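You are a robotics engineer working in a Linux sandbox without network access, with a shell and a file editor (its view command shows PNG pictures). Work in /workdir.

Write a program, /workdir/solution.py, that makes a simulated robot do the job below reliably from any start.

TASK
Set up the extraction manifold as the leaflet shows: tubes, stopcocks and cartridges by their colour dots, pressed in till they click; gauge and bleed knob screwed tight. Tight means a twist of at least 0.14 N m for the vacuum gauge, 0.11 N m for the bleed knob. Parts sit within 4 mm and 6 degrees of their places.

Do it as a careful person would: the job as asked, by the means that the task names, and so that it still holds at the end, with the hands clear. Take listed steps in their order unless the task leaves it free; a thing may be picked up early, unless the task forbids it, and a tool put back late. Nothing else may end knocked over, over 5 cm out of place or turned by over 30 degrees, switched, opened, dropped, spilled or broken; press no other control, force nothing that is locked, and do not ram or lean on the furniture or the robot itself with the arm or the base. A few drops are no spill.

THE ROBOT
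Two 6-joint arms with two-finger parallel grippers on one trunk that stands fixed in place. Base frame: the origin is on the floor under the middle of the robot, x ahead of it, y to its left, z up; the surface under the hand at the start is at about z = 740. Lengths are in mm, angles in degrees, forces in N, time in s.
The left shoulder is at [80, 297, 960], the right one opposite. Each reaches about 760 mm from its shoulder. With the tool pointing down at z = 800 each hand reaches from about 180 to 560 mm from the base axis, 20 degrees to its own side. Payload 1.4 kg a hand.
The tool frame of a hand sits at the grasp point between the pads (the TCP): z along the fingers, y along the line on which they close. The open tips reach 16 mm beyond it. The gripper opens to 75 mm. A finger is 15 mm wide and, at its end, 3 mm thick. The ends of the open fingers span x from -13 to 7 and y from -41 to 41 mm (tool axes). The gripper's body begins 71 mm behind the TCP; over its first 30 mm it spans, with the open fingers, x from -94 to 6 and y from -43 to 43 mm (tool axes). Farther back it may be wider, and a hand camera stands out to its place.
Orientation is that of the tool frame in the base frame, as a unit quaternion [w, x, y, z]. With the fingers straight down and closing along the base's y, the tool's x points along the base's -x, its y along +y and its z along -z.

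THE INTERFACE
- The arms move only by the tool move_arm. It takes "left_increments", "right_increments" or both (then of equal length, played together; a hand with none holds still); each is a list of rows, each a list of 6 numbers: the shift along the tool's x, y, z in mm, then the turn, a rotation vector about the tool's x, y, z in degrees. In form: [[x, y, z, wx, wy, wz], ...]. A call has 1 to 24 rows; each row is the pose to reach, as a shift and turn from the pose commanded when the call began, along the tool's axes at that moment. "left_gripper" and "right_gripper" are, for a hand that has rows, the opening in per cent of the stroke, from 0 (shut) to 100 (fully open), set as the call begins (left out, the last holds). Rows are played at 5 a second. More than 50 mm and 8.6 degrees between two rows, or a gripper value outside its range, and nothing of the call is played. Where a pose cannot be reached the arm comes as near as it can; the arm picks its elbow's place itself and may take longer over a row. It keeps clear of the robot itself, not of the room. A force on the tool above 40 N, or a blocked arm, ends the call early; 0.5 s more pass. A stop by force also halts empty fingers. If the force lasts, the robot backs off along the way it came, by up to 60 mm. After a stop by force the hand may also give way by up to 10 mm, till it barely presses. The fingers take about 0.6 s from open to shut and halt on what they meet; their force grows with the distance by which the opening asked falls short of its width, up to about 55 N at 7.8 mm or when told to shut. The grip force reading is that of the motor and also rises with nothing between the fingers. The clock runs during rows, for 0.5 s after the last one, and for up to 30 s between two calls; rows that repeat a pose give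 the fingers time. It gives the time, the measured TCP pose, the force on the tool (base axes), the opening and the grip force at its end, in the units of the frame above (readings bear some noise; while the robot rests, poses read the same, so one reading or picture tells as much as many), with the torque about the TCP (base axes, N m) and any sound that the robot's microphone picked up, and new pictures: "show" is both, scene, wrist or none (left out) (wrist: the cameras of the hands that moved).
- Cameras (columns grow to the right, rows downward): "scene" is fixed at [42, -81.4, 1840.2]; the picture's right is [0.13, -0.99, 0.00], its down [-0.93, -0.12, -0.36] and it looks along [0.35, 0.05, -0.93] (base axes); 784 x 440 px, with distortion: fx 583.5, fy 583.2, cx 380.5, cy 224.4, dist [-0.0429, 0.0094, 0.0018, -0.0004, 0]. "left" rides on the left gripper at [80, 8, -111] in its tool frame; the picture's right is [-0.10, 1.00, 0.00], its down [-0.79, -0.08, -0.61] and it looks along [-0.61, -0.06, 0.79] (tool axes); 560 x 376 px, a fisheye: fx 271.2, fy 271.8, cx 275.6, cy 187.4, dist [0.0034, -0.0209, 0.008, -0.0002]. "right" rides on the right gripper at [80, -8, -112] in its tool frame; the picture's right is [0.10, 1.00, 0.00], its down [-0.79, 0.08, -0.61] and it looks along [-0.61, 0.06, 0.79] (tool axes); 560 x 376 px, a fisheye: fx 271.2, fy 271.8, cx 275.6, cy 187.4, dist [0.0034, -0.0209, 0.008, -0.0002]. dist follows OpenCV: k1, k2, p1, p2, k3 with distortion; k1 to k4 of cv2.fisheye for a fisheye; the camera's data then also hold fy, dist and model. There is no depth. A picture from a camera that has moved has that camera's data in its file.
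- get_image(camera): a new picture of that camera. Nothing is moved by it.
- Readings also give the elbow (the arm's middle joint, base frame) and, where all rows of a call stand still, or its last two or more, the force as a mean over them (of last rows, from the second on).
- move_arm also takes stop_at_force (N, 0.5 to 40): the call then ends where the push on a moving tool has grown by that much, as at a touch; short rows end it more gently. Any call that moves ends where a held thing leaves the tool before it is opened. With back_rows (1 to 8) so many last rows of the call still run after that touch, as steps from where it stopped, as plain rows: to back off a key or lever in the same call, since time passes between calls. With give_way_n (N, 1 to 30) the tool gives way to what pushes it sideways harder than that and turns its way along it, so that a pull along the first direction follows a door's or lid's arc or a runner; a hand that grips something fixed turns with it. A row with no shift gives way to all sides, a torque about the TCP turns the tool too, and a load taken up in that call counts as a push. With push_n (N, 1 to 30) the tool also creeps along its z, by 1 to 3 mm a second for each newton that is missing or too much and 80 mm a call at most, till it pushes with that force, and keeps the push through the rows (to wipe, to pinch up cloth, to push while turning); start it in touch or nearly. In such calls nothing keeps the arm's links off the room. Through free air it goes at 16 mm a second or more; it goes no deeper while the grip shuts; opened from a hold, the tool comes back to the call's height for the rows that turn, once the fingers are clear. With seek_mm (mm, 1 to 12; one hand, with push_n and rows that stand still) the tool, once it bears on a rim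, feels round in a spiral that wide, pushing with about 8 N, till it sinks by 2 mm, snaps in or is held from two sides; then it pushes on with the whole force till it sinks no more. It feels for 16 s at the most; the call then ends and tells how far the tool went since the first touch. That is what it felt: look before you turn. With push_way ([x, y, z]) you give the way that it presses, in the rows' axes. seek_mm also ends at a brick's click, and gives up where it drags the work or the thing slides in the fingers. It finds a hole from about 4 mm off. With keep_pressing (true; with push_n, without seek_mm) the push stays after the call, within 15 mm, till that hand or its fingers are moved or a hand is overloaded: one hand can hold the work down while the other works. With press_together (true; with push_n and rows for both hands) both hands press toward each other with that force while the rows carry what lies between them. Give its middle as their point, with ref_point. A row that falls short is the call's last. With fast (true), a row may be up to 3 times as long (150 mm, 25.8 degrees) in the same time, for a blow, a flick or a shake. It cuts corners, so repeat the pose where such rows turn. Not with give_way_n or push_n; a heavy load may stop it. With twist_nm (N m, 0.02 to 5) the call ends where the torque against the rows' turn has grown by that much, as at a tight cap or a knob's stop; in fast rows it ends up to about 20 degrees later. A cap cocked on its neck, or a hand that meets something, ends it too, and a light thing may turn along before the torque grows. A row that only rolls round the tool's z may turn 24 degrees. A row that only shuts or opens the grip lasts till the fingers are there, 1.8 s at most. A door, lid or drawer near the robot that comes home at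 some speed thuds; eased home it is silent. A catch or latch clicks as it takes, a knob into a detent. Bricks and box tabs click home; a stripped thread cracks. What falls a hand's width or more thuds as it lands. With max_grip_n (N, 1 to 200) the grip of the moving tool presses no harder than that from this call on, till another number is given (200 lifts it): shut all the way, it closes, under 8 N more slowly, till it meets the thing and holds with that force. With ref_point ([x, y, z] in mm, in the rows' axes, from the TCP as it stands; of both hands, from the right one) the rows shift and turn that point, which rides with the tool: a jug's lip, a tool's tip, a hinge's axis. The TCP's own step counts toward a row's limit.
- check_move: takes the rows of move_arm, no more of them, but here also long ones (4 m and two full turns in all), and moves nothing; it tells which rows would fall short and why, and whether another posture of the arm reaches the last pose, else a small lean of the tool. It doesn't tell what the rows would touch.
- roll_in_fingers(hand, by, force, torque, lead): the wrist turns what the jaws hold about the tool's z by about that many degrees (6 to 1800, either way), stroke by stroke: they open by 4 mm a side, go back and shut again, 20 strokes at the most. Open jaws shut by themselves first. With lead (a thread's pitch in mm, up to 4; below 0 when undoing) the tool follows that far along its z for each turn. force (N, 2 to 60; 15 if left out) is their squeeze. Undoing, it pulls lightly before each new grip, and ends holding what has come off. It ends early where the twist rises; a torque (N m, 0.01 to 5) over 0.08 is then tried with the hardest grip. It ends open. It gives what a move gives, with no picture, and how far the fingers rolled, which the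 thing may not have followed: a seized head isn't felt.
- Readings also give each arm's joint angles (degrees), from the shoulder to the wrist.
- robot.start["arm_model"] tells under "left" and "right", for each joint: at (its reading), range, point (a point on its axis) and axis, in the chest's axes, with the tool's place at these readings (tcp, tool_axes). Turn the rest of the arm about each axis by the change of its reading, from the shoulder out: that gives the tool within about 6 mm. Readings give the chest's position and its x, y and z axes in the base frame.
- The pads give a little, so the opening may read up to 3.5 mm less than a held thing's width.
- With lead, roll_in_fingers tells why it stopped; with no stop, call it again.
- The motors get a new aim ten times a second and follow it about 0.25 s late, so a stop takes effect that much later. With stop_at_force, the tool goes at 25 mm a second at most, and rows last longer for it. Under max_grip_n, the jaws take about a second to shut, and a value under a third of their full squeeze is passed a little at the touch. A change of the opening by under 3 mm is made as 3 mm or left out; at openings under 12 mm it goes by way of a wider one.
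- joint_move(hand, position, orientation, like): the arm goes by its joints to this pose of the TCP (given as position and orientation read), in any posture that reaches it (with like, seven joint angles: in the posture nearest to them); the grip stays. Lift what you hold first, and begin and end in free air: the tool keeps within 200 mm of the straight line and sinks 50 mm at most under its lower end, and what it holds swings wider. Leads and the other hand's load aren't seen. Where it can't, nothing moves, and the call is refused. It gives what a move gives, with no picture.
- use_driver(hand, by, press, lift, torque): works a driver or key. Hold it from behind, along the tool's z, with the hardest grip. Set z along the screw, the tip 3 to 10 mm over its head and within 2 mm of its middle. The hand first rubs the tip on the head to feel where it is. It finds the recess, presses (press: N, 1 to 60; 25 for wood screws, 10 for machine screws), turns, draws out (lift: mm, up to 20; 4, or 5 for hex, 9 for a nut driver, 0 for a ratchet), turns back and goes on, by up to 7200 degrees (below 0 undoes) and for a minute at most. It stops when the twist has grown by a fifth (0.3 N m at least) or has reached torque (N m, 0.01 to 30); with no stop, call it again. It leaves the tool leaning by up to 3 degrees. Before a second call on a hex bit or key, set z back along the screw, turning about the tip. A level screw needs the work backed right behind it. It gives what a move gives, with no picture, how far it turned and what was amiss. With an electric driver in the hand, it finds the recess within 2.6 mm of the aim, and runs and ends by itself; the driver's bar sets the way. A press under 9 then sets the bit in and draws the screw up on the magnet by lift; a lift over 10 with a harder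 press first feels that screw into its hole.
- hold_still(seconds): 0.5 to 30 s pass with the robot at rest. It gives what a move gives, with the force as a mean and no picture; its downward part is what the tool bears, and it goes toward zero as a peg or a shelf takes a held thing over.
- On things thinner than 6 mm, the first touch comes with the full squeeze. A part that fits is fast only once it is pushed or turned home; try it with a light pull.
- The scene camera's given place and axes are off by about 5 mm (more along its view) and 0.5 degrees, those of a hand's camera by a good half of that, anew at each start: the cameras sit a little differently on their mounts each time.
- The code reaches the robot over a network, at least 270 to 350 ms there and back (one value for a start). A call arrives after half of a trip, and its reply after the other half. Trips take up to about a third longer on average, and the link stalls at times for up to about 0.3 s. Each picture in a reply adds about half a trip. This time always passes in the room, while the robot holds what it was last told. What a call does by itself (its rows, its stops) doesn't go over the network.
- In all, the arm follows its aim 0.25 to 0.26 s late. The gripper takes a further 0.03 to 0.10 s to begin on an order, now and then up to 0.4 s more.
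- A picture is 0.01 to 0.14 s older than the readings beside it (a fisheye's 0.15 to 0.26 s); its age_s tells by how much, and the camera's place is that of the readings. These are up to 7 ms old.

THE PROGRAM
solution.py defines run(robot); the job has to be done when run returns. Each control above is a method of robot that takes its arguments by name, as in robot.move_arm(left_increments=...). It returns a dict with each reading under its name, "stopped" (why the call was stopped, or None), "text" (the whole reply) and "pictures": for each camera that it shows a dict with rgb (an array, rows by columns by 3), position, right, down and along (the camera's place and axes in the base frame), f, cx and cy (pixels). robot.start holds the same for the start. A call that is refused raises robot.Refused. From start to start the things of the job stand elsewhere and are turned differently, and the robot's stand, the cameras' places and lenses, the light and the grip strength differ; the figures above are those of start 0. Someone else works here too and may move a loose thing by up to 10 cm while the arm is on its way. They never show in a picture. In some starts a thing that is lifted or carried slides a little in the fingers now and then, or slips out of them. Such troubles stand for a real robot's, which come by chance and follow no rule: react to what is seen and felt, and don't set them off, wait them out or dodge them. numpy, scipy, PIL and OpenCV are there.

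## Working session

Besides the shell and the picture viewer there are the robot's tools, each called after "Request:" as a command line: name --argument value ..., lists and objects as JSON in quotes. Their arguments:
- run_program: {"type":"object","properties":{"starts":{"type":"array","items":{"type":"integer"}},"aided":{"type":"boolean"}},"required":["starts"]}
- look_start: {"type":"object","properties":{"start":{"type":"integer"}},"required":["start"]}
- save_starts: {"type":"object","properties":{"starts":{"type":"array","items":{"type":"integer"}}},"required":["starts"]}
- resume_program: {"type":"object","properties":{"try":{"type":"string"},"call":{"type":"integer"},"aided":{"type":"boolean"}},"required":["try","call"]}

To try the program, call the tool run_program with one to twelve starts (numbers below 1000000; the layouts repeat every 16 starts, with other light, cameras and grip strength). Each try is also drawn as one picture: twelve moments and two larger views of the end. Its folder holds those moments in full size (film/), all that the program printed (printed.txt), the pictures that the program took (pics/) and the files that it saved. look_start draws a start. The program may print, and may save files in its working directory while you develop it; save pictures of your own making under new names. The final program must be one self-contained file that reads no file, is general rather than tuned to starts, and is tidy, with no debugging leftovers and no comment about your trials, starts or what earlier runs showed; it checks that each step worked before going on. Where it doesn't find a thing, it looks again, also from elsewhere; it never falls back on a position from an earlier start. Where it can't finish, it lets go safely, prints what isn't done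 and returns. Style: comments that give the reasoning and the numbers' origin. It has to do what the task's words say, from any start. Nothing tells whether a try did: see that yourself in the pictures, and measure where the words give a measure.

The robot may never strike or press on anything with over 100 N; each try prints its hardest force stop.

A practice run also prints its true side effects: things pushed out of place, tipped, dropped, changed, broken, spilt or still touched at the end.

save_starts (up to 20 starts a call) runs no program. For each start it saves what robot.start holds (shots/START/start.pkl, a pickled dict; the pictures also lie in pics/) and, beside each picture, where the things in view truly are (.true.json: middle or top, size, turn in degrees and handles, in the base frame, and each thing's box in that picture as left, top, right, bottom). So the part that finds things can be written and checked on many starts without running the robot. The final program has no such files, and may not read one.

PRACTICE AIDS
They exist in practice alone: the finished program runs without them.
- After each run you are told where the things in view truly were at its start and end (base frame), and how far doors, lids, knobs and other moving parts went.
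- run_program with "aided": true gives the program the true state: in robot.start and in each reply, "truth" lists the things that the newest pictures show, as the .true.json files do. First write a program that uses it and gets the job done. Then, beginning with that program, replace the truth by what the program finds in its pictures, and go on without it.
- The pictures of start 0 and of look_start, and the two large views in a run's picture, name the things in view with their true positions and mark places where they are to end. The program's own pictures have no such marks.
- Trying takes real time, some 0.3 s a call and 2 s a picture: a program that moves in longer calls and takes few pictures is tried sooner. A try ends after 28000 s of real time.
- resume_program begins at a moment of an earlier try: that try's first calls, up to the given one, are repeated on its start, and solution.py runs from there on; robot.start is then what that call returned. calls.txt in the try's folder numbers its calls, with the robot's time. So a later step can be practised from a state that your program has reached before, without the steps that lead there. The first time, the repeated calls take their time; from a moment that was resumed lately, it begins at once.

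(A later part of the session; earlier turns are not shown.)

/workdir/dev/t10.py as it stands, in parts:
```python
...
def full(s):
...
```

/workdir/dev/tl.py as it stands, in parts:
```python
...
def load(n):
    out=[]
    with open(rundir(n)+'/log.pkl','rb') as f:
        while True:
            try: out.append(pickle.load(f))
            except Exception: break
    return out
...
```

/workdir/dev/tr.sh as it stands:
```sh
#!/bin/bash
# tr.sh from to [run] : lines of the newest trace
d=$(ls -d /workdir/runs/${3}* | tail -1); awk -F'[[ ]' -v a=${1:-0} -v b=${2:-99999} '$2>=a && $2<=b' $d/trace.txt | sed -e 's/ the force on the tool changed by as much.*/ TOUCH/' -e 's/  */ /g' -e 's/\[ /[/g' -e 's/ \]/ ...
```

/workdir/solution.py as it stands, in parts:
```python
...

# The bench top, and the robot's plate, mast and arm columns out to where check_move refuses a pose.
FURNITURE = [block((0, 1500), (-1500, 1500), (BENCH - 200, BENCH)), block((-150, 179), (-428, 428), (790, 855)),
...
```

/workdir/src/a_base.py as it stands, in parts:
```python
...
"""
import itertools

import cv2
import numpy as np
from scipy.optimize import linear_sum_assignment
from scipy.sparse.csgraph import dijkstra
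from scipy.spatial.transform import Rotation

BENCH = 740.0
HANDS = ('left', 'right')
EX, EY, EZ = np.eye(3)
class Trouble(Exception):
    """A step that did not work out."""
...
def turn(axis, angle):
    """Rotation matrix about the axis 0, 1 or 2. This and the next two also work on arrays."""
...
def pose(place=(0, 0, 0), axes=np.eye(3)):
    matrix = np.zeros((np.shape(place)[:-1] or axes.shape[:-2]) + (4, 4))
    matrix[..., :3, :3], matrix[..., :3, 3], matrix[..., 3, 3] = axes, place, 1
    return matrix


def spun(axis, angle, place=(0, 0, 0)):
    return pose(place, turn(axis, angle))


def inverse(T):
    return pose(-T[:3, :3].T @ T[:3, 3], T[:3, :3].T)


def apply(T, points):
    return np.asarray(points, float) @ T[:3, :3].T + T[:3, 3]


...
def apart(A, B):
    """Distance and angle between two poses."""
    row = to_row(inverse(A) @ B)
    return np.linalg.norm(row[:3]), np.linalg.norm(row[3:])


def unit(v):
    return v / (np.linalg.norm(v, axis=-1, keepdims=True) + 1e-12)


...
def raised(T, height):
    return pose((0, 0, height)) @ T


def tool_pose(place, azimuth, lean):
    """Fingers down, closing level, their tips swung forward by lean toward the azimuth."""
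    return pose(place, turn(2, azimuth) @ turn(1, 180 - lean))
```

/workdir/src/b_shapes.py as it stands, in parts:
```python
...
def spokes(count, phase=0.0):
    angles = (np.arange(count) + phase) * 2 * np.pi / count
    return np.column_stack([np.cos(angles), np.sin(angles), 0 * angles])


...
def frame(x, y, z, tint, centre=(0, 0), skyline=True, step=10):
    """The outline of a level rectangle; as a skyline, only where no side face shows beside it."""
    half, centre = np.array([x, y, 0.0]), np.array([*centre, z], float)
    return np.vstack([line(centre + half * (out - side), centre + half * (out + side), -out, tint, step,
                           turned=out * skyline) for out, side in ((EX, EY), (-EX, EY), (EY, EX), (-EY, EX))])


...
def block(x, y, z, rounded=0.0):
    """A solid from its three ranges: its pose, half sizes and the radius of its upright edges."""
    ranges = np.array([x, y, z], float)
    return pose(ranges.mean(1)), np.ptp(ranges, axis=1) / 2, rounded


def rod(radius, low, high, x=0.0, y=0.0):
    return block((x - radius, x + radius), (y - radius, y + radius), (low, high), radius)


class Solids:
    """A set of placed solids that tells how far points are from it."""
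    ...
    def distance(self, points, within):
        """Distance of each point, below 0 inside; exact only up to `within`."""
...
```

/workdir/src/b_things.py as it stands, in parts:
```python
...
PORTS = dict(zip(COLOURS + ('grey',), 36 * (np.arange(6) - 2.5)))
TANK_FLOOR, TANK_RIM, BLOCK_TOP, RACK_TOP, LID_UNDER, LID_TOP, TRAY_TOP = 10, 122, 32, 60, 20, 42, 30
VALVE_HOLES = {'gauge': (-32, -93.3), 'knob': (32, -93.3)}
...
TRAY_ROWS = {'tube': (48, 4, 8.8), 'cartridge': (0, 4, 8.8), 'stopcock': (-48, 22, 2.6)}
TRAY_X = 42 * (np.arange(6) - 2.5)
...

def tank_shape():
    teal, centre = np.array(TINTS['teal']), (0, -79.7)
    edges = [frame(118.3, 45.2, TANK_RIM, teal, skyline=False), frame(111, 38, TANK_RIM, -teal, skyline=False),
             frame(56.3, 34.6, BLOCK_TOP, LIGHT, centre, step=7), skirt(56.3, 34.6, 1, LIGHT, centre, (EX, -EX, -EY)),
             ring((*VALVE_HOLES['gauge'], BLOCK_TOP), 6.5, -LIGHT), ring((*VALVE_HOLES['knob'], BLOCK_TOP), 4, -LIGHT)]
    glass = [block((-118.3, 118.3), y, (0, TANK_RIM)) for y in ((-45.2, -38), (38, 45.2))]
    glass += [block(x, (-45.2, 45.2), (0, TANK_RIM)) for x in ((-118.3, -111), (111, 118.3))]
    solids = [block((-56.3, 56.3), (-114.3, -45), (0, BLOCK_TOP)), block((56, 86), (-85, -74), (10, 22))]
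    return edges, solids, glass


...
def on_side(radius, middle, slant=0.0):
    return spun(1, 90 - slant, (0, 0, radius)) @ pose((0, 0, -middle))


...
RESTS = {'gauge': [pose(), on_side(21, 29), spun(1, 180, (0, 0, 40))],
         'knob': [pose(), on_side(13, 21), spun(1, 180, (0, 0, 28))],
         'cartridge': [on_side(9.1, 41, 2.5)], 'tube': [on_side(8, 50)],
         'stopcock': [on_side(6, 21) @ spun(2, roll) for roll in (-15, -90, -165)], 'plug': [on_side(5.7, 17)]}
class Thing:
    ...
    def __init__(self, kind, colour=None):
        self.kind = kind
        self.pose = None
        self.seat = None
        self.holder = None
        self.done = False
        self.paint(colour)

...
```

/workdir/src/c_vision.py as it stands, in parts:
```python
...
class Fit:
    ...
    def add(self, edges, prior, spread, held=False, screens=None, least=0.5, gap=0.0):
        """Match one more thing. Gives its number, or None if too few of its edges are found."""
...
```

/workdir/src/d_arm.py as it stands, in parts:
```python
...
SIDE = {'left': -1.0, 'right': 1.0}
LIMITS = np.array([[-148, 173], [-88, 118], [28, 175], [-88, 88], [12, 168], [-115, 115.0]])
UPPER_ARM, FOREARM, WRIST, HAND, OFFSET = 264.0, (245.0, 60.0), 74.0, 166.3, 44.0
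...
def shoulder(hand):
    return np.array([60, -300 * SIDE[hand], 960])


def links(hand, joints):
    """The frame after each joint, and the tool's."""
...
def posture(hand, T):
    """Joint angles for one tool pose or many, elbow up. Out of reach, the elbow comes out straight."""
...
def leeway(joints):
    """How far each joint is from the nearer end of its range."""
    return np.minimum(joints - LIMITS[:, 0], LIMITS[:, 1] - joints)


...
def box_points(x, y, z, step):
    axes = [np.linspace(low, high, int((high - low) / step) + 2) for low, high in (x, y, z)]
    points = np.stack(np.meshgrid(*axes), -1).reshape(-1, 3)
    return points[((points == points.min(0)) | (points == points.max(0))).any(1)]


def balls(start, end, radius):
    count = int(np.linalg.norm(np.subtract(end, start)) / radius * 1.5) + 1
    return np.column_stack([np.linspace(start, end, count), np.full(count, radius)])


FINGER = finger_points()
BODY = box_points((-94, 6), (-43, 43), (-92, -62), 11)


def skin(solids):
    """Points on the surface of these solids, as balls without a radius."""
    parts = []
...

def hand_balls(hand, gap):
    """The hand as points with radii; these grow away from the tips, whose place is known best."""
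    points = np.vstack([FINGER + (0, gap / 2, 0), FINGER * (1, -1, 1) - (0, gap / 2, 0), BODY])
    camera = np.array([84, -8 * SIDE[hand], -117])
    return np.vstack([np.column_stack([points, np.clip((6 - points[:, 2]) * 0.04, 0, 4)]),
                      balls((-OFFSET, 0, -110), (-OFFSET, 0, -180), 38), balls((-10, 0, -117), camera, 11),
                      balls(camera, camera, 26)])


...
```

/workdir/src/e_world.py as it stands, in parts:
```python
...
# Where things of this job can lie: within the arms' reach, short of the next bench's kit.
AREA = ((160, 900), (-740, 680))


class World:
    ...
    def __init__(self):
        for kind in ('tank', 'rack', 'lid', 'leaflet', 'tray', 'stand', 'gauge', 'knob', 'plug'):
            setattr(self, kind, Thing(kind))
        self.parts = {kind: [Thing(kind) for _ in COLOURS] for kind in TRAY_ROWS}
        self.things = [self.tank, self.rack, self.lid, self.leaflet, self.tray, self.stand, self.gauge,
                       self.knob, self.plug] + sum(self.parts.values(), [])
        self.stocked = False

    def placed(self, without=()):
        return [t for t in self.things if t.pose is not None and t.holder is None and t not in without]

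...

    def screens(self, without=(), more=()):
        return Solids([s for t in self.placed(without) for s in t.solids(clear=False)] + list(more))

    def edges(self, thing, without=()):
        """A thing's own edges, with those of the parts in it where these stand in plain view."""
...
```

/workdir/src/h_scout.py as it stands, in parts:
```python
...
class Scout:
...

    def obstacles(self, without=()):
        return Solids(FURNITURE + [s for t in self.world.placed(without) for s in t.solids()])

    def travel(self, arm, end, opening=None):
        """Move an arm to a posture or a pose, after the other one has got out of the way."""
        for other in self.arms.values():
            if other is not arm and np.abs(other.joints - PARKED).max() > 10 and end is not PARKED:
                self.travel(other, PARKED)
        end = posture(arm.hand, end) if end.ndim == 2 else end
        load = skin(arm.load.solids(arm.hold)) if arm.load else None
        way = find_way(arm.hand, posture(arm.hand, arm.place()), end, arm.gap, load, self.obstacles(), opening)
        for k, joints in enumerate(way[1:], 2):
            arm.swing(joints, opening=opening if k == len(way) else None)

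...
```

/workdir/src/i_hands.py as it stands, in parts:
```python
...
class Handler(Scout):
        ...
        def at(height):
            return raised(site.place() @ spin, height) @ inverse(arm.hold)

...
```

```bash
cd /workdir/dev && W=200 ./tr.sh 270 296 020 | cut -c1-200;  W=200 ./tr.sh 80 125 017 | cut -c1-200
```

```text
[270 205s] STEP red cartridge left (20, 45, 6) 80 40
[271 210s] r 23 d [-139.8 -377.4 40.3] err [1.1 0.6 -0.7] 0.4 at [277.1 -556.8 976.] F [-0.4 1. -1.3] T [2 -3 -1] gap 16.4 
[272 214s] l 19 d [57.7 -309.5 -104.2] err [-0.9 0.1 0.8] 0.3 at [331.2 248.8 871.3] F [-1. 0.4 -0.7] T [0 1 0] gap 17.5 
[273 215s] l 4 d [0.9 0.1 -34.6] err [-0.2 0.1 1.1] 0.5 at [331.9 248.9 836.6] F [-0.2 0.1 1.4] T [-2 1 -2] gap 26.5 {open: 27.0}
[274 217s] look l d [-0.5 -0.4 -0.3 -0.1 -0. -0.1] lid:95/82 tank:50/78 rack:78/55 tray:265/87
[275 218s] l 5 d [-0. 0.2 -24.7] err [-0. -0.4 -0.1] 0.0 at [332. 248.5 812.4] F [0.8 0.5 0.4] T [2 2 -1] gap 26.5 
[276 220s] l 5 d [0.1 1.2 -19.] err [-0.1 0.7 -1.1] 0.2 at [332. 249.6 793.4] F [0.5 0.2 -0.1] T [-1 3 2] gap 26.5 {stop_at_force: 10}
[277 222s] l 1 d [0.1 -0.1 0.2] err [0. 0.6 -0.9] 0.2 at [332.1 249.5 793.6] F [0. -0.2 0.1] T [0 -2 1] gap 17.1 {max_grip_n: 200, open: 0.0}
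[278 225s] l 6 d [-0.9 -0.8 39.9] err [-0.7 -0.7 -1.1] 0.1 at [331.4 248.9 833.5] F [-0.1 0. -1.3] T [0 -3 1] gap 17.1 
[279 228s] l 5 d [-0.4 0.4 70.2] err [-0.1 0.6 0.2] 0.2 at [331.3 249.4 903.7] F [-1.8 -1. -0.3] T [5 2 3] gap 17.1 
[280 234s] l 14 d [69.4 -249.7 83.3] err [0.2 -0.7 0.5] 0.5 at [399.7 2.8 984.9] F [-1.3 1.1 0.3] T [-1 -2 3] gap 16.9 
[281 235s] look l d [0.8 0.6 -0.3 -0.1 -0. -0.2] lid:207/84 tank:50/91 stand:78/100 leaflet:42/79 red_cartridge:27/64 HELD [0.2 -0.2 -0. 0.2 -0.6 -0.1]
[282 240s] l 5 d [0.6 -0.9 -14.5] err [-0.4 0. 0.] 0.3 at [399.6 3.1 970.6] F [0.7 -1.1 0.3] T [-2 3 -3] gap 16.9 
[283 242s] look l d [0. -0.7 -0. 0. 0.1 0.] lid:203/85 tank:54/93 stand:78/100 leaflet:41/79 red_cartridge:27/64 HELD [0.2 -0. 0.1 -0.1 -0.4 0.1]
[284 245s] l 2 d [0.9 0.2 -5.1] err [-0.1 -0.2 -1.3] 0.4 at [400. 2.9 965.8] F [1. -1.7 -0.7] T [2 4 1] gap 16.9 
[285 247s] l 1 d [-0.6 0.7 -1.2] err [-0.7 0.6 -0.] 0.3 at [399.4 3.6 964.6] F [1.3 -1. 1.1] T [-3 2 -2] gap 16.9 
[286 252s] l 7 d [0.8 0. -4.5] err [0. 0.6 9.4] 0.4 at [400.2 3.6 960.1] F [-0.1 1. -0.4] T [0 2 -3] gap 16.9 {stop_at_force: 6} stopped in row 6 (left hand): TOUCH
[286 252s] off [-0.6 -0.1 5.4 0.3 0.1 0.3]
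[287 254s] look l d [-0.1 -1.1 -0.1 0. 0.1 0.1] lid:194/84 tank:54/92 stand:77/99 leaflet:39/75 red_cartridge:31/76 HELD [-0.2 0.3 0.1 -0.5 -0.8 0.2]
[287 254s] CHECKPOINT 
[288 259s] l 8 d [-3.2 1. -9.] err [21.7 -18.1 13.6] 7.6 at [396.2 3.6 951.3] F [2.3 -1.2 18.1] T [-11 -10 1] gap 16.9 {stop_at_force: 35} heard: snap
[289 261s] look l d [-5.1 1.8 -1.8 -0.1 -0.6 -0.2] lid:175/83 tank:55/93 stand:77/99 leaflet:36/67 red_cartridge:23/55 HELD [0.2 -0. -0.2 0.4 0. -0.1]
[290 266s] l 2 d [3.7 -1.1 2.3] err [3.7 -1.1 2.3] 0.7 at [403.9 0.7 957.] F [-2.7 1.1 2.5] T [-9 -1 1] gap 16.7 
[290 266s] off [0.5 3.5 2.6 -0.6 -0.7 -0.1]
[291 267s] look l d [4.4 -1.2 1.1 0.1 0.4 0.2] lid:187/83 tank:55/95 stand:78/100 leaflet:39/75 red_cartridge:24/65 HELD [0.2 -0.1 -0.2 0.4 0. -0.1]
[291 267s] off [0.9 -1.1 0.3 -1.1 -0.6 -0.2]
[292 270s] l 1 d [-0.8 1.3 -1.5] err [2.8 0.2 1.] 0.3 at [399.6 3.9 953.2] F [-0.5 -0.5 0.4] T [2 -3 1] gap 24.8 {open: 25.0}
[293 271s] l 4 d [-1.7 -0.4 30.1] err [-1.5 -0.4 0.] 0.3 at [398.1 3.4 983.2] F [-1.2 1.1 -0.5] T [-2 1 0] gap 24.8 
[294 272s] look l d [0.3 0.6 0.5 0. 0. -0.1] lid:216/83 tank:54/92 stand:78/100 leaflet:46/75
[294 272s] CHECKPOINT 
[294 273s] STEP yellow cartridge right (-30, 45, 6) 270 10
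[295 276s] l 4 d [12.8 -13. 28.4] err [-1.3 0.2 -1.5] 0.4 at [412.1 -8.9 1010.6] F [-1.3 0.2 -0.3] T [-2 1 -6] gap 24.8 
[296 280s] l 23 d [-14.9 478.6 -16.2] err [-2.9 -1.5 -0.7] 0.5 at [399.5 465.2 997.6] F [0.4 0.8 -0.8] T [2 -4 -1] gap 24.8 
[80 134s] r 7 d [0.7 -2.5 118.9] err [0.4 -0.9 -0.5] 0.1 at [317.4 -127.5 950.2] F [-0.3 0. -1.1] T [-1 -2 0] gap 31.3 
[81 136s] r 12 d [87.4 -151.2 -79.7] err [0.2 0.1 0.9] 0.3 at [407. -276.3 872.5] F [-0.3 -0.3 0.4] T [-2 2 -4] gap 22.3 {open: 22.0}
[82 137s] look r d [1.8 0.4 -1.8 0.3 0.3 -0.3] rack:124/80 stand:53/74 leaflet:59/95
[83 138s] r 3 d [0.2 1.1 -14.2] err [-0.2 -0.8 0.2] 0.2 at [407.1 -276.7 859.8] F [-0.6 1. -0.3] T [-3 1 0] gap 22.3 
[84 140s] r 5 d [-0.2 1.2 -18.1] err [-0.3 0.4 0.] 0.3 at [406.9 -275.5 841.6] F [0. -0.1 1.1] T [0 1 5] gap 22.3 {stop_at_force: 10}
[85 141s] r 1 d [0.1 0. -0.1] err [-0.2 0.4 -0.1] 0.3 at [407. -275.5 841.5] F [-0.2 -0.2 2.3] T [0 -1 11] gap 5.6 {max_grip_n: 200, open: 0.0}
[86 144s] r 4 d [-0.6 0.6 27.7] err [-0.7 0.6 -2.2] 0.2 at [406.3 -274.9 869.3] F [0. -0.3 -3.] T [-3 -2 3] gap 5.6 
[87 147s] r 7 d [1.6 -0.6 119.6] err [0.9 -0.4 -0.5] 0.1 at [407.2 -275.3 988.8] F [-0.4 -0.5 -3.] T [3 1 -3] gap 5.6 
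[88 153s] r 21 d [-14.2 174.6 24.8] err [-0.6 -0.7 -0.9] 0.5 at [389.2 -100.4 1012.6] F [1.6 0.6 -1.9] T [1 3 -1] gap 5.6 
[89 156s] r 4 d [18.1 11.2 -32.9] err [-0.5 -0.5 0.9] 0.2 at [407.3 -89.3 979.4] F [-0.3 0.9 -0.7] T [0 1 2] gap 5.6 
[90 157s] look r d [-0.6 -0.2 0.2 -0. -0.1 -0.] lid:175/89 tank:52/100 tray:243/76 rack:108/71 HELD [-1.2 0.1 0.5 -0.2 0.4 -0.1]
[91 159s] r 3 d [-2. 0.3 -11.8] err [-0.3 -0.3 -2.] 0.2 at [406. -89.2 967.7] F [0.7 0.8 -1.3] T [2 2 -3] gap 5.6 
[92 161s] r 1 d [0.9 0.8 1.9] err [0.6 0.5 -0.1] 0.3 at [406.9 -88.4 969.6] F [-0.1 -0.5 -2.8] T [2 -2 1] gap 5.6 
[93 162s] r 1 d [-0.1 0.1 0.7] err [0.5 0.6 0.6] 0.3 at [406.8 -88.3 970.3] F [0.8 0.7 -0.8] T [2 2 6] gap 5.6 
[94 163s] r 1 d [-0.1 0. -0.1] err [0.4 0.6 0.5] 0.3 at [406.7 -88.3 970.2] F [-0.5 0. -1.1] T [4 -2 2] gap 5.6 
[95 164s] look r d [-0.4 -0.5 0.4 0.1 -0. 0.1] lid:177/90 tank:50/96 tray:235/77 rack:109/72 HELD [-1.2 0.2 0.4 -0.1 0.4 -0.]
[96 166s] r 1 d [-2.4 -0.6 -5.5] err [-1. -0.9 -1.5] 0.1 at [405.4 -89.7 964.6] F [2.2 0.9 -1.] T [-3 0 0] gap 5.6 
[97 168s] r 1 d [1.1 0.3 1.8] err [0.1 -0.6 0.3] 0.1 at [406.5 -89.4 966.4] F [-0.5 -1.1 -3.] T [0 5 -1] gap 5.6 
[98 169s] r 1 d [-0.7 1.2 0.1] err [-0.6 0.6 0.4] 0.3 at [405.8 -88.2 966.5] F [-1.2 -0.6 -2.2] T [5 -1 -1] gap 5.6 
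[99 170s] r 1 d [1.1 -0.1 -0.7] err [0.5 0.5 -0.3] 0.1 at [406.9 -88.3 965.8] F [-2.5 -2.1 -2.4] T [1 0 1] gap 5.6 
[100 171s] r 1 d [-0.3 -0.5 0.5] err [0.2 0. 0.2] 0.5 at [406.6 -88.8 966.3] F [-0.8 -0.3 -2.1] T [-2 -5 0] gap 5.6 
[101 178s] r 23 d [-0.1 -0.1 -65.9] err [-0.3 -0.3 1.3] 0.2 at [406.1 -89.1 899.9] F [0.4 0.5 -1.5] T [3 1 2] gap 5.6 {stop_at_force: 6}
[102 185s] r 18 d [0.6 -0.1 -47.9] err [-0.1 -0.4 6.] 0.3 at [406.3 -89.2 851.6] F [-0.3 0.1 -1.9] T [0 -3 -3] gap 5.6 {stop_at_force: 6} stopped in row 18 (right hand): TOUCH
[102 185s] off [0.1 -0.4 3. -0.2 0.2 -0.]
[103 187s] look r d [-0.8 -0.4 -0.6 -0.1 -0.2 -0.3] lid:147/82 tank:128/98 tray:90/76 leaflet:42/78 rack:110/72 HELD [-1.3 0.1 0.4 0.1 0.3 0.]
[103 187s] CHECKPOINT 
[104 188s] r 1 d [0.9 0.8 0.2] err [1.1 1. 0.2] 0.5 at [408. -88.6 852.6] F [-0.4 0.2 -0.7] T [1 1 4] gap 15.7 {open: 16.0}
[105 190s] r 7 d [-0.6 0.1 46.9] err [-0.5 0.3 -2.9] 0.1 at [407.5 -88.2 899.8] F [0.2 0.2 0.2] T [1 0 3] gap 15.7 
[106 191s] look r d [0.2 -0.1 0.6 0.1 0.2 0.1] lid:181/95 rack:135/87 tank:135/100 tray:160/78 leaflet:43/68
[106 191s] CHECKPOINT 
[106 194s] STEP red tube (right, (40, 90, 7), 150, 130)
[107 198s] r 15 d [-44.1 270.6 18.8] err [-0. -0.2 -0.1] 0.3 at [363.6 180.9 915.] F [-0.3 -0.7 -0.6] T [-2 -1 4] gap 15.7 
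[108 200s] r 4 d [11.6 17.5 -35.6] err [0.2 -0.7 -0.9] 0.3 at [375. 198.2 879.2] F [-1.5 -3.2 -0.4] T [-1 -2 4] gap 23.6 {open: 24.0}
[109 201s] look r d [3.8 -0.4 1.4 -0.5 0. -0.3] tray:236/83 leaflet:18/90
[110 202s] r 4 d [-1.7 2.5 -19.3] err [-1.8 -0.2 0.2] 0.6 at [373. 198.9 857.3] F [-0.3 -0.3 -0.4] T [-5 -1 -4] gap 23.6 
[111 203s] r 1 d [1.1 0.1 -2.4] err [-0.7 -0.1 -2.2] 0.4 at [374.1 199. 854.9] F [-0.6 0. -0.1] T [-3 1 2] gap 23.6 
[112 204s] r 4 d [1.4 1.3 -13.9] err [0.6 1. 1.8] 0.5 at [375.4 200.1 840.9] F [0.8 0.5 0.8] T [-2 1 1] gap 23.6 {stop_at_force: 10}
[113 206s] r 1 d [-0.7 0.2 -0.4] err [-0.1 1.2 1.4] 0.3 at [374.7 200.3 840.5] F [0.7 0.9 0.4] T [2 2 2] gap 14.2 {max_grip_n: 200, open: 0.0}
[114 211s] r 6 d [1.5 -0.1 38.1] err [1.6 0.4 -2.7] 0.2 at [376.3 200.7 878.8] F [-0.6 -0.8 -0.1] T [4 -1 0] gap 14.2 
[115 214s] r 5 d [-0.9 -2.2 68.6] err [-0.9 -1.1 -0.9] 0.1 at [375.4 199.5 947.9] F [-0.5 0.1 -0.9] T [4 -2 -1] gap 14.2 
[116 221s] r 16 d [-59. -273.8 147.3] err [-1.7 0.6 -0.6] 0.6 at [317.3 -71.8 1101.9] F [0. 0.5 0.4] T [-1 1 1] gap 14.2 
[117 225s] r 11 d [82.6 71.2 -175.9] err [-0.5 -1.4 1.3] 0.6 at [399.6 -2.5 923.9] F [-0.4 -0.5 0.1] T [1 1 0] gap 14.2 
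[118 226s] look r d [-0.8 1.5 -0.4 -0.1 0.1 -0.4] tray:349/78 tank:61/97 leaflet:40/91 red_tube:19/100 HELD [0.5 0.1 0.1 -0.1 -0.7 0.1]
[119 229s] r 3 d [2. 0.7 -11.7] err [0.4 0.3 -0.8] 0.3 at [400.9 -0.6 913.2] F [-1. -0.6 -0.4] T [0 -1 -1] gap 14.2 
[120 230s] look r d [0.2 -0.2 0. -0. 0. -0.] tray:346/75 tank:65/100 rack:30/71 leaflet:40/91 red_tube:19/100 HELD [0.5 0.1 0.1 -0.1 -0.6 0.1]
[121 232s] r 1 d [-1.8 0. -3.8] err [-1.3 0.2 -1.] 0.5 at [399.5 -0.7 909.6] F [1.6 0.9 0.4] T [-2 3 0] gap 14.2 
[122 234s] r 1 d [2.1 -0.5 0.9] err [0.8 -0.3 -0.1] 0.2 at [401.6 -1.2 910.5] F [-0.2 0.1 0.1] T [3 -4 0] gap 14.2 
[123 235s] r 1 d [-0.7 0.8 0.1] err [0.1 0.5 -0.] 0.2 at [400.9 -0.4 910.6] F [-1.1 -0.8 -0.3] T [3 1 0] gap 14.2 
[124 237s] r 1 d [0. 0. 0.] err [0.1 0.5 -0.] 0.2 at [400.9 -0.4 910.6] F [0.6 0.1 0.2] T [-1 -1 5] gap 14.2 
[125 238s] r 1 d [-0.2 -1.2 -0.6] err [-0.1 -0.7 -0.6] 0.1 at [400.7 -1.6 910.] F [0.2 0.6 0.3] T [2 0 -3] gap 14.2 
```

```bash
cd /workdir && cat > src/f_plan.py <<'EOF'


# ---------------------------------------------------------------- planning grips

# The bench top, and the robot's plate, mast and arm columns out to where check_move refuses a pose.
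FURNITURE = [block((0, 1500), (-1500, 1500), (BENCH - 200, BENCH - 1)), block((-150, 179), (-428, 428), (790, 855)),
             block((-150, 40), (-70, 70), (855, 1600))] + [rod(71, 855, 1010, *shoulder(hand)[:2]) for hand in HANDS]

# Round parts: the width between the pads, the width to open for, and places to hold them: the
# height in the part, how far beyond the TCP it lies (the tips end at 16), and a cost.
ROUND_GRIPS = {'tube': (16, 16, ((90, 7, 0), (93, 9, 1), (70, 5, 2), (88, 11, 3), (50, 11, 4))),
               'cartridge': (15.6, 21, ((45, 6, 0), (36, 8, 1), (70, 4, 4), (45, 11, 3), (58, 11, 4), (25, 11, 4),
                                        (45, 13, 6), (65, 13, 7))),
               'stopcock': (12, 12, ((29, 7, 0), (31, 11, 3))), 'plug': (11.4, 11.4, ((20, 9, 0), (21, 12, 3))),
               'gauge': (42, 42, ((30, 4, 0), (30, 9, 1), (37, 4, 2), (34, 11, 3))),
               'knob': (26, 26, ((22, 8, 0), (25, 9, 1), (22, 11, 2), (18, 11, 3)))}
# The fingers open by twice the hand's usual miss on each side, at the least.
SLACK = 3.0
# Costs rank plans by their risk: an easy carry has about 7, and a stop on the way adds this much.
STOPOVER = 12.0


@functools.cache
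def grips(kind):
    """All grips on a kind of thing, each with the tool's pose in the thing's frame.

    Grips that differ only by a spin of a round thing share their key.
    """
    if kind == 'rack':
        rows = [(azimuth, lean, 0, 0, 97, 4, width, width, 8 * (width > 6) + abs(lean - 15) / 30)
                for azimuth, width in ((90, 6), (270, 6), (0, 30), (180, 30)) for lean in range(-20, 56, 5)]
    elif kind == 'lid':
        rows = [(azimuth, lean, 0, x, 32 + tip_drop(lean, 9), 9, 24, 24, (x / 12) ** 2 + abs(lean) / 15)
                for azimuth in (0, 180) for lean in range(-20, 56, 5) for x in (0, -12, 12, -24, 24)]
    else:
        width, span, places = ROUND_GRIPS[kind]
        rows = [(azimuth, lean, tilt, 0, height, beyond, width, span + abs(tilt) / 3,
                 cost + min(abs(lean - 20) / 15, 4) + abs(tilt) / 4)
                for lean in range(-180, 180, 5) for height, beyond, cost in places
                for tilt in (range(-30, 31, 10) if kind in VALVE_HOLES and abs(lean) < 75 else [0])
                for azimuth in range(0, 360, 10)]
    azimuth, lean, tilt, x, height, beyond, width, span, cost = np.array(rows, float).T
    axes = turn(2, azimuth) @ turn(0, tilt) @ turn(1, 180 - lean)
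    key = np.arange(len(rows)) // (36 if kind in SPINNING else 1)
    return SimpleNamespace(frame=pose(np.column_stack([x, 0 * x, height]), axes) @ pose(np.outer(-beyond, EZ)),
                           lean=lean, tilt=tilt, height=height, width=width, span=span, cost=cost, key=key)


def tip_drop(lean, beyond):
    """How far the tips' lowest corner is under a point on the tool's axis."""
    return 7.5 * abs(np.sin(np.radians(lean))) + (16 - beyond) * np.cos(np.radians(lean))


def clearance(hand, joints, gap, solids, load=None, within=25.0):
    """How far the arm, and the balls of its load in the tool's frame, are from the solids."""
    frames = links(hand, joints)
    parts = [(frames[6], part) for part in (*hand_balls(hand, round(gap)), load) if part is not None]
    for T, part in parts + [(frames[k], part) for k, part in ARM_BALLS.items()]:
        gaps = solids.distance(apply(T, part[:, :3]), max(within, 0) + part[:, 3].max() + 1)
        within = min(within, (gaps - part[:, 3]).min())
    return within


def rough_clearance(hand, poses, gaps, solids):
    """The same for many tool poses at once, from the hand's corners alone."""
    corners = [(7.5, 2.7, 16), (-7, 2.7, 16), (7.5, 13, -24), (-39, 13, -24), (-23, 6.5, -4), (-58, 26, -47), (7.5, 26, -47)]
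    fixed = [(x, y, z, 3) for x in (-94, -44, 6) for y in (-43, 0, 43) for z in (-62, -92) if x == -94 or y and z == -62]
    fixed = np.array(fixed + [(-OFFSET, 0, -180, 38), (84, -8 * SIDE[hand], -117, 26)])
    fingers = corners + np.outer(gaps / 2, EY)[:, None]
    points = np.concatenate([fingers, fingers * (1, -1, 1), np.tile(fixed[:, :3], (len(poses), 1, 1))], 1)
    points = points @ poses[:, :3, :3].transpose(0, 2, 1) + poses[:, None, :3, 3]
    radii = np.r_[np.zeros(2 * len(corners)), fixed[:, 3]]
    return np.min([(solids.distance(points[:, some].reshape(-1, 3), 8 + radii[some].max()).reshape(len(poses), -1)
                    - radii[some]).min(1) for some in (radii < 5, radii > 5)], 0).clip(max=8)


def strain(joints):
    """A cost for postures near the joints' ends or with the elbow nearly straight."""
    twisted = np.abs(joints[..., 5]) + np.abs(joints[..., 4] - 90)
    return 4 * (np.maximum(0, 1 - leeway(joints) / 20) ** 2).sum(-1) + twisted / 60


def tightness(room):
    return 20 / (np.maximum(room, -1.9) + 2)


class Site:
    """A pose in which a thing is taken or put, and the grips that a hand can use there.

    The pose is given in the frame of the seat, if there is one; the thing sits `depth` deep in it.
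    """

    def __init__(self, world, thing, seat, local, depth=0.0):
        self.thing, self.seat, self.local, self.depth = thing, seat, local, depth
        self.at, self.lift = self.place(), max(depth + 15, 30)
        self.others, self.own = world.obstacles([thing]), Solids(thing.solids(self.at))
        self.table, self.guesses, self.checked = grips(thing.kind), {}, {}

    def place(self):
        return self.local if self.seat is None else self.seat.pose @ self.local

    def hover(self, frame):
        """The height over a grip from which the tips are well above the thing."""
        return max(self.lift, self.own.high[:, 2].max() + 14 - apply(self.at @ frame, (0, 0, 16))[2])

    def guess(self, hand):
        """A hopeful cost of each grip, from the joints and the hand's corners."""
        if hand not in self.guesses:
            _, slope, rise = (self.at[2, :3] @ self.table.frame[:, :3, :3]).T
            some = np.flatnonzero((rise < -0.25) & (np.abs(slope) < 0.52))
            poses = self.at @ self.table.frame[some]
            low, high = posture(hand, poses), posture(hand, raised(poses, self.lift))
            able = np.minimum(leeway(low), leeway(high)).min(1) > 3
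            some, costs = some[able], np.full(len(slope), np.inf)
            if len(some):
                room = rough_clearance(hand, poses[able], self.table.span[some] + 2 * SLACK, self.others)
                costs[some] = (np.where(room > 0.8, tightness(room), np.inf) + strain(low[able]) + strain(high[able]) / 2
                               + 8 * np.abs(slope[some]) + self.table.cost[some] / 2)
            self.guesses[hand] = costs.reshape(self.table.key[-1] + 1, -1)
        return self.guesses[hand]

    def cost(self, hand, frame, gap, least=0.8):
        """The cost of the open hand's way straight down to a grip; endless if it has less room than asked."""
        heights = [height for height in (0, 8, 18, 30, 50, 75, 100) if height < self.hover(frame) - 4]
        way = posture(hand, pose(np.outer(heights + [self.hover(frame)], EZ)) @ self.at @ frame)
        room = 8.0 if leeway(way).min() > 1.5 + least else -np.inf
        for joints in way:
            if room < least or clearance(hand, joints, gap, self.own, within=2) < least:
                return np.inf
            room = clearance(hand, joints, gap, self.others, within=room)
        slope = abs(self.at[2, :3] @ frame[:3, 1])
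        return tightness(room) + strain(way[0]) + strain(way[-1]) / 2 + 8 * slope if room >= least else np.inf

    def best(self, hand, key):
        """The cost and number of the best grip with this key."""
        if (hand, key) not in self.checked:
            guesses, best = self.guess(hand)[key], (np.inf, 0)
            for k in np.argsort(guesses)[:8]:
                if guesses[k] < best[0] - 0.5:
                    number = key * len(guesses) + k
                    cost = self.cost(hand, self.table.frame[number], self.table.span[number] + 2 * SLACK)
                    best = min(best, (cost + self.table.cost[number] / 2, number))
            self.checked[hand, key] = best
        return self.checked[hand, key]

    def opening(self, hand, frame, span):
        """As wide as the fingers can open here without coming much nearer to anything."""
        narrow = self.cost(hand, frame, span + 2 * SLACK, -1.5)
        wider = [span + 2 * slack for slack in (8, 6, 4.5)]
        return next((gap for gap in wider if self.cost(hand, frame, gap, -1.5) < narrow + 0.7), span + 2 * SLACK)

    def spin_for(self, hand, hold, span):
        """The cost and the spin of the best way to put the thing here as it now lies in the hand."""
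        spins = spun(2, np.arange(0, 360 if self.thing.kind in SPINNING else 1, 5.0))
        poses = self.at @ spins @ inverse(hold)
        joints, gap, best = posture(hand, poses), span + 2 * SLACK, (np.inf, 0)
        guesses = (tightness(rough_clearance(hand, poses, np.full(len(poses), gap), self.others)) + 1.5 * strain(joints)
                   + 8 * np.abs(poses[:, 2, 1]) + np.where(leeway(joints).min(1) > 0, 0, np.inf))
        for k in np.argsort(guesses):
            if guesses[k] < best[0] - 0.3:
                best = min(best, (self.cost(hand, spins[k] @ inverse(hold), gap, -1.5), k))
        return best[0], spins[best[1]]


def transfer(start, end):
    """The best way to carry a thing from one site to another in one grip: cost, hand, grip's number."""
    guesses = np.array([start.guess(hand).min(1) + end.guess(hand).min(1) for hand in HANDS])
    best = np.inf, HANDS[0], 0
    for count, cell in enumerate(np.argsort(guesses, axis=None)[:120]):
        # The longer the search has gone on, the more a grip must promise to be worth a check.
        if guesses.flat[cell] >= best[0] - count / 8:
            break
        hand, key = HANDS[cell // guesses.shape[1]], cell % guesses.shape[1]
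        cost, number = start.best(hand, key)
        if cost < best[0]:
            best = min(best, (cost + end.best(hand, key)[0], hand, number))
    return best


def best_stroke(site):
    """The grip from which a hand turns a valve part farthest: hand, tool's pose in the part, angle."""
    table, ranked = site.table, []
    usable = (table.lean % 10 == 0) & (np.abs(table.lean - 15) < 50) & (table.tilt == 0)
    for hand, key in itertools.product(HANDS, np.unique(table.key[usable & np.isin(table.height, (25, 30))])):
        costs, frames = site.guess(hand)[key].copy(), table.frame[table.key == key]
        gap = table.span[table.key == key][0] + 2 * SLACK
        for k in np.flatnonzero(np.isfinite(costs)):
            if clearance(hand, posture(hand, site.at @ frames[k]), gap, site.others, within=5) < 3.5:
                costs[k] = np.inf
        for k in np.flatnonzero(np.isfinite(costs)):
            worst = np.maximum.accumulate(costs[k - np.arange(15)])
            merits = 10 * np.arange(15) - 4 * worst
            ranked.append((merits.max(), hand, frames[k], gap, 10 * merits.argmax()))
    for _, hand, frame_, gap, angle in sorted(ranked, key=lambda entry: -entry[0]):
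        if angle >= 20 and np.isfinite(site.cost(hand, frame_, gap)):
            return hand, frame_, angle
    raise Trouble(f'no hand can turn the {site.thing.name}')


# ---------------------------------------------------------------- planning ways

# All joints but the first, with the hand drawn in and high over everything on the bench.
TUCKED = (5, 100, 55, 90, 0)


def cheapest_chain(costs, true_cost, rounds):
    """The cheapest chain from node 0 to node 1. The costs are hopes: only promising legs are checked."""
    checked = set()
    for _ in range(rounds):
        before = dijkstra(costs, indices=1, return_predecessors=True)[1]
        if before[0] < 0:
            break
        chain = [0]
        while chain[-1] != 1:
            chain.append(before[chain[-1]])
        fresh = [leg for leg in zip(chain, chain[1:]) if leg not in checked]
        if not fresh:
            return chain
        for leg in fresh:
            checked.add(leg)
            costs[leg] = costs[leg[::-1]] = true_cost(*leg)
            if np.isinf(costs[leg]):
                break
    return None


def bench_room(world, thing):
    """A function that tells how far points of the bench are from other things and from its edges."""
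    cells = np.stack(np.meshgrid(np.arange(*AREA[0], 4.0), np.arange(*AREA[1], 4.0), BENCH, indexing='ij'), -1)[:, :, 0]
    solids = Solids([s for t in world.placed([thing]) for s in t.solids()])
    room = np.min([solids.distance(cells.reshape(-1, 3) + height * EZ, 70) for height in (5, 25)], 0)
    # The bench is known to reach a little beyond where things stood on it.
    outside_ = (cells[..., :2] @ world.borders[:, :2].T + world.borders[:, 2]).max(-1)
    room = np.minimum(room.reshape(cells.shape[:2]), np.minimum(45 - outside_, cells[..., 0] - 190))

    def lookup(points):
        index = np.clip(np.rint((points[..., :2] - cells[0, 0, :2]) / 4).astype(int), 0, np.array(room.shape) - 1)
        return room[index[..., 0], index[..., 1]]

    return lookup


def footprint(thing, at):
    points = skin(thing.solids(at))[:, :2]
    return points[np.unique(np.rint(points / 12), axis=0, return_index=True)[1]]


def free_holes(world, thing):
    """Sites in the holes of the tray, and for a tube of the rack, in which nothing stands."""
    rows = {'tube': ('tube', 'cartridge'), 'cartridge': ('tube', 'cartridge'), 'stopcock': ('stopcock',), 'plug': ('stopcock',)}
    holes = [(world.tray, (x, *TRAY_ROWS[row][:2]), TRAY_TOP) for row in rows.get(thing.kind, ())
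             for x in TRAY_X[:5 + (row == 'stopcock')]]
    holes += [(world.rack, (x, 0, 4), RACK_TOP) for x in PORTS.values() if thing.kind == 'tube']
    taken = np.array([t.pose[:3, 3] for t in world.placed()])
    return [Site(world, thing, seat, spun(2, angle, place), rim - place[2]) for seat, place, rim in holes
            if np.linalg.norm(taken - apply(seat.pose, place), axis=1).min() > 10
            for angle in ([0] if thing.kind in SPINNING else range(0, 360, 90))]


def free_spots(world, thing):
    """Sites on the open bench: handy for the one arm, for the other, for both, and near the thing."""
    room, sites = bench_room(world, thing), []
    spots = np.stack(np.meshgrid(np.arange(220, 600, 15.0), np.arange(-600, 600, 15.0), BENCH), -1).reshape(-1, 3)
    awkward = [np.abs(np.linalg.norm((spots - shoulder(hand))[:, :2], axis=1) - 360) for hand in HANDS]
    wishes = awkward + [2 * np.maximum(*awkward), np.minimum(*awkward) + np.linalg.norm(spots - thing.pose[:3, 3], axis=1)]
    for rest in RESTS.get(thing.kind, [pose()])[:2]:
        for angle in [0] if thing.kind in SPINNING and rest[2, 2] > 0.9 else range(0, 360, 30):
            free = room(spots[:, None, :2] + footprint(thing, spun(2, angle) @ rest)).min(1)
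            for k in {np.argmin(wish + np.abs(spots[:, 1]) / 10 + 3000 / np.maximum(free, 0.1)) for wish in wishes}:
                if free[k] > 12:
                    sites.append(Site(world, thing, None, spun(2, angle, spots[k]) @ rest))
    return sites


def route(world, start, goals):
    """The first leg of the best chain of carries to one of the goals: hand, grip's number, site."""
    legs = {}

    def true_cost(a, b):
        if b != 1 and (a, b) not in legs:
            legs[a, b] = transfer(sites[a], sites[b])
        return 1 if b == 1 else legs[a, b][0] + STOPOVER

    # Node 1 stands for all goals. Stopovers are only looked at if no single carry is good enough.
    for stopovers in (False, True):
        sites = [start, start] + goals
        if stopovers:
            sites += free_holes(world, start.thing) + (free_spots(world, start.thing) if start.seat is None else [])
        guesses = np.array([np.concatenate([site.guess(hand).min(1) for hand in HANDS]) for site in sites])
        costs = np.array([(guesses + row).min(1) for row in guesses]) + STOPOVER
        costs[1] = costs[:, 1] = [1 if site in goals else np.inf for site in sites]
        chain = cheapest_chain(costs, true_cost, 40)
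        if chain and (stopovers or legs[0, chain[1]][0] < STOPOVER + 10):
            return *legs[0, chain[1]][1:], sites[chain[1]]
    return None


def drag_grips():
    """Ways to pull the lid along the bench: the tool's pose in the lid, whether it hooks, a cost."""
    for azimuth, x, lean, tilt in itertools.product((0, 180), (0, -45, 45, -95, 95), range(-20, 51, 10), (0, -12, 12)):
        axes = turn(2, azimuth) @ turn(0, tilt) @ turn(1, 180 - lean)
        place = x, 0, 31.5 + tip_drop(lean, 9) + 0.28 * abs(tilt)
        yield pose(place, axes) @ pose((0, 0, -9)), False, abs(x) / 30 + abs(lean) / 15 + abs(tilt) / 2
    # Open fingers hook behind the bar with the corners on the camera's side, which reaches farthest.
    for azimuth, x, lean in itertools.product((90, -90), (0, -20, 20), range(0, 56, 5)):
        corner = x, np.sign(azimuth) * (17 + 9 * np.tan(np.radians(lean))), 33
        yield tool_pose(corner, azimuth, lean) @ pose((-7.5, 0, -16)), True, 1 + abs(x) / 10 + (lean / 16) ** 2


def best_drag(world, site):
    """A straight pull that brings the lid nearest to easy reach: hand, tool's pose in it, hook, shift."""
    room, foot = bench_room(world, site.thing), footprint(site.thing, site.at)
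    least = min(10, room(foot).min() - 3)
    grid = np.stack(np.meshgrid(*[np.arange(-30, 31)] * 2, 0, indexing='ij'), -1)[:, :, 0]
    shifts = 10 * grid @ site.at[:3, :3].T
    free = room(shifts[:, :, None, :2] + foot).min(2) > least
    radius = np.min([np.linalg.norm((site.at[:3, 3] + shifts - shoulder(hand))[..., :2], axis=2) for hand in HANDS], 0)
    # What is left to do from each place; a place that only leads on to a good one counts as good too.
    left = np.where(free, np.maximum(radius - 420, 0), np.inf)
    for _ in range(40):
        left = np.where(free, np.minimum(left, minimum_filter(left, 3) + 2), np.inf)
    rays = np.arange(1, 26)[:, None] * spokes(24)[:, None]
    cells = tuple(np.rint(rays[..., k] + 30).astype(int) for k in (0, 1))
    shifts, gains, ranked = 10 * rays @ site.at[:3, :3].T, left[30, 30] - left[cells], []
    for hand, (frame_, hook, cost) in itertools.product(HANDS, drag_grips()):
        gap = 60 if hook else 32
        if leeway(posture(hand, site.at @ frame_)).min() > 3 and np.isfinite(site.cost(hand, frame_, gap, 0.5)):
            joints = posture(hand, pose(shifts) @ site.at @ frame_)
            able = free[cells] & (leeway(joints).min(2) > 3)
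            if hook:
                able &= unit(rays) @ unit(frame_[:3, 0] * (1, 1, 0)) > 0.95
            # A pull that misses the lid's middle tends to turn it.
            lever = np.abs(np.cross(frame_[:3, 3], unit(rays))[..., 2])
            merits = np.where(np.logical_and.accumulate(able, 1), gains, -np.inf)
            for ray, k in enumerate(merits.argmax(1)):
                if merits[ray, k] > 10:
                    ranked.append((merits[ray, k] - 5 * cost - lever[ray, k] / 3, hand, frame_, hook, gap, shifts[ray, k]))
    for _, hand, frame_, hook, gap, shift in sorted(ranked, key=lambda entry: -entry[0]):
        way = posture(hand, pose(np.outer(np.linspace(0, 1, 12), shift)) @ site.at @ frame_)
        if all(clearance(hand, joints, gap, site.others, within=4) > 3 for joints in way):
            return hand, frame_, hook, shift
    return None


def sweep(hand, start, end):
    """About how far the hand's outermost points go, and how far it turns, between two postures."""
    tools = [links(hand, start + (end - start) * share)[6] for share in np.linspace(0, 1, 5)]
    corners = np.array([apply(T, [(0, 0, 16), (100, 0, -120), (-90, 0, -70)]) for T in tools])
    return (4 * np.linalg.norm(np.diff(corners, axis=0), axis=2).max(),
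            4 * max(apart(A, B)[1] for A, B in zip(tools, tools[1:])))


def find_way(hand, start, end, gap, load, solids, opening=None):
    """Postures that lead from one to the other in straight joint moves, clear of the solids.

    The shortest chain through a few postures above both ends is tried; a leg that comes too near
    to something is struck out. The margin shrinks toward the ends, to what they have themselves.
    The fingers take their new opening as the last leg begins.
    """
    def room(joints, gaps):
        return min(clearance(hand, joints, some, solids, load, 50) for some in gaps)

    def true_cost(a, b):
        length, share = sweep(hand, vias[a], vias[b])[0] + 1, 0.0
        while share < 1:
            joints = vias[a] + (vias[b] - vias[a]) * share
            place = links(hand, joints)[6][:3, 3]
            spare = room(joints, [gap] if b != 1 or opening is None else [opening] + [gap] * bool(share * length < 60))
            spare -= min(margin, *[own - 1 + 0.12 * np.linalg.norm(place - T[:3, 3]) for T, own in ends])
            if spare < 0:
                return np.inf
            share += max(spare, 5) / length
        return costs[a, b]

    ends = [(links(hand, joints)[6], room(joints, [some])) for joints, some in ((start, gap), (end, opening or gap))]
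    nodes = [np.r_[joints[0], TUCKED] for joints in (start, end)]
    for (T, _), height, back in itertools.product(ends, (35, 70, 120, 180, 250), (0, 0.6)):
        inward = unit((shoulder(hand) - T[:3, 3]) * (1, 1, 0))
        nodes.append(posture(hand, pose(height * (EZ + back * inward)) @ T))
    random = np.random.default_rng(0)
    for margin, extra in ((22, 0), (12, 1), (6, 3)):
        vias = np.vstack([nodes] + [nodes + random.normal(0, (6, 6, 6, 15, 15, 25), np.shape(nodes)) for _ in range(extra)])
        vias = np.vstack([start, end, np.clip(vias, LIMITS[:, 0] + 4, LIMITS[:, 1] - 4)])
        costs = np.linalg.norm((vias[:, None] - vias) * (8, 8, 7, 4, 3, 2), axis=2) + 30
        chain = cheapest_chain(costs, true_cost, 400)
        if chain:
            return vias[chain]
    raise Trouble('there is no free way for the arm')
EOF
python - <<'EOF'
import re
def sub(f,a,b,c=1):
    s=open(f).read(); assert a in s,(f,a); open(f,'w').write(s.replace(a,b,c))
sub('/workdir/src/a_base.py','import itertools\n','import functools\nimport itertools\nfrom types import SimpleNamespace\n')
sub('/workdir/src/a_base.py','from scipy.optimize','from scipy.ndimage import minimum_filter\nfrom scipy.optimize')
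sub('/workdir/src/a_base.py','from scipy.spatial.transform','from scipy.spatial import ConvexHull\nfrom scipy.spatial.transform')
s=open('/workdir/src/d_arm.py').read()
i=s.index('def hand_balls')
s=s[:i]+'''@functools.cache
def hand_balls(hand, gap):
    """The hand as small and large balls; the small ones grow away from the tips, whose place is known best."""
    points = np.vstack([FINGER + (0, gap / 2, 0), FINGER * (1, -1, 1) - (0, gap / 2, 0), BODY])
    camera = np.array([84, -8 * SIDE[hand], -117])
    return (np.column_stack([points, np.clip((6 - points[:, 2]) * 0.04, 0, 4)]),
            np.vstack([balls((-OFFSET, 0, -110), (-OFFSET, 0, -180), 38), balls((-10, 0, -117), camera, 11),
                       balls(camera, camera, 26)]))
'''
s=s.replace('''BODY = box_points((-94, 6), (-43, 43), (-92, -62), 11)
''','''BODY = box_points((-94, 6), (-43, 43), (-92, -62), 11)
# The forearm and the wrist's motors, in the frames of their links.
ARM_BALLS = {2: np.vstack([balls((0, 0, 0), (60, 0, 60), 50), balls((60, 0, 60), (245, 0, 60), 45)]),
             3: np.vstack([balls((10, 0, 0), (74, 0, 0), 42), balls((68, 0, 40), (68, 0, 72), 42)])}
''')
open('/workdir/src/d_arm.py','w').write(s)
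sub('/workdir/src/b_things.py','''

def tank_shape''','''# Parts that are the same at any spin about their axis.
SPINNING = ('tube', 'cartridge', 'plug', 'gauge', 'knob')


def tank_shape''')
sub('/workdir/src/b_things.py','''34.7)}
# Parts''','''34.7)}
# Parts''')
sub('/workdir/src/b_things.py','''        self.seat = None
''','''        self.seat, self.depth = None, 0.0
''')
sub('/workdir/src/b_things.py',"spun(1, 180, (0, 0, 28))]","spun(1, 180, (0, 0, 28)), on_side(14.7, 21, 33)]")
s=open('/workdir/src/f_plan.py').read()
i=s.index('# The bench top, and'); j=s.index('# Round parts: the width')
furn=s[i:j]; open('/workdir/src/f_plan.py','w').write(s[:i]+s[j:])
sub('/workdir/src/e_world.py','(-740, 680))\n','(-740, 680))\n'+furn[:-1])
sub('/workdir/src/e_world.py','''        self.stocked = False
''','''        self.stocked = False
        self.borders = None
''')
sub('/workdir/src/e_world.py','''    def screens(''','''    def obstacles(self, without=()):
        return Solids(FURNITURE + [s for t in self.placed(without) for s in t.solids()])

    def mark_borders(self):
        self.borders = ConvexHull(np.vstack([skin(t.solids())[:, :2] for t in self.placed()])).equations

    def screens(''')
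sub('/workdir/src/h_scout.py','''    def obstacles(self, without=()):
        return Solids(FURNITURE + [s for t in self.world.placed(without) for s in t.solids()])

''','')
sub('/workdir/src/h_scout.py','self.obstacles()','self.world.obstacles()',9)
EOF
sed -n 12,20p src/b_things.py; tail -c 200 src/e_world.py | od -c | tail -3; head -c 20 src/g_belief.py | od -c | head -2
python - <<'EOF'
import json,glob,numpy as np
for s in list(range(16))+[16,17,18,31,47]:
    T={}
    for f in glob.glob(f'/workdir/shots/{s}/pics/*.true.json'):
        d=json.load(open(f))
        for t in (d if isinstance(d,list) else d.get('things',[])): T[t['name']]=t
    print(s,[(t.get('yaw')) for n,t in T.items() if 'stopc' in n],[(t.get('yaw')) for n,t in T.items() if 'tube' in n][:2])
EOF
```

```text
# The coloured band of a part: its radius, and the heights between which it lies.
BANDS = {'tube': (8.1, 78.2, 96), 'cartridge': (7.8, 44.4, 64), 'stopcock': (5.9, 26, 34.7)}
# Parts that are the same at any spin about their axis.
SPINNING = ('tube', 'cartridge', 'plug', 'gauge', 'knob')


def tank_shape():
    teal, centre = np.array(TINTS['teal']), (0, -79.7)
    edges = [frame(118.3, 45.2, TANK_RIM, teal, skyline=False), frame(111, 38, TANK_RIM, -teal, skyline=False),
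0000260   d   g   e   s   )       f   o   r       r       i   n       r
0000300   i   d   e   r   s   ]   )  \n
0000310
0000000   #       -   -   -   -   -   -   -   -   -   -   -   -   -   -
0000020   -   -   -   -
0 [-87.0, -87.0, -87.0, -87.0, -87.0] [-87.0, -87.0]
1 [-95.0, -95.0, -95.0, -95.0, -95.0] [-95.0, -95.0]
2 [-70.0, -70.0, -70.0, -70.0, -70.0] [-70.0, -70.0]
3 [-107.0, -107.0, -107.0, -107.0, -107.0] [-107.0, -107.0]
4 [-81.0, -81.0, -81.0, -81.0, -81.0] [-81.0, -81.0]
5 [-70.0, -70.0, -70.0, -70.0, -70.0] [-70.0, -70.0]
6 [-77.0, -77.0, -77.0, -77.0, -77.0] [-77.0, -77.0]
7 [-117.0, -117.0, -117.0, -117.0, -117.0] [-117.0, -117.0]
8 [-90.0, -90.0, -90.0, -90.0, -90.0] [-90.0, -90.0]
9 [-94.0, -94.0, -94.0, -94.0, -94.0] [-94.0, -94.0]
10 [-84.0, -84.0, -84.0, -84.0, -84.0] [-84.0, -84.0]
11 [-96.0, -96.0, -96.0, -96.0, -96.0] [-96.0, -96.0]
12 [-64.0, -64.0, -64.0, -64.0] [-64.0, -64.0]
13 [-88.0, -88.0, -88.0, -88.0, -88.0] [-88.0, -88.0]
14 [-88.0, -88.0, -88.0, -88.0, -88.0] [-88.0, -88.0]
15 [-122.0, -122.0, -122.0, -122.0, -122.0] [-122.0, -122.0]
16 [-87.0, -87.0, -87.0, -87.0, -87.0] [-87.0, -87.0]
17 [-95.0, -95.0, -95.0, -95.0, -95.0] [-95.0, -95.0]
18 [-70.0, -70.0, -70.0, -70.0, -70.0] [-70.0, -70.0]
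31 [-122.0, -122.0, -122.0, -122.0, -122.0] [-122.0, -122.0]
47 [-122.0, -122.0, -122.0, -122.0, -122.0] [-122.0, -122.0]
```

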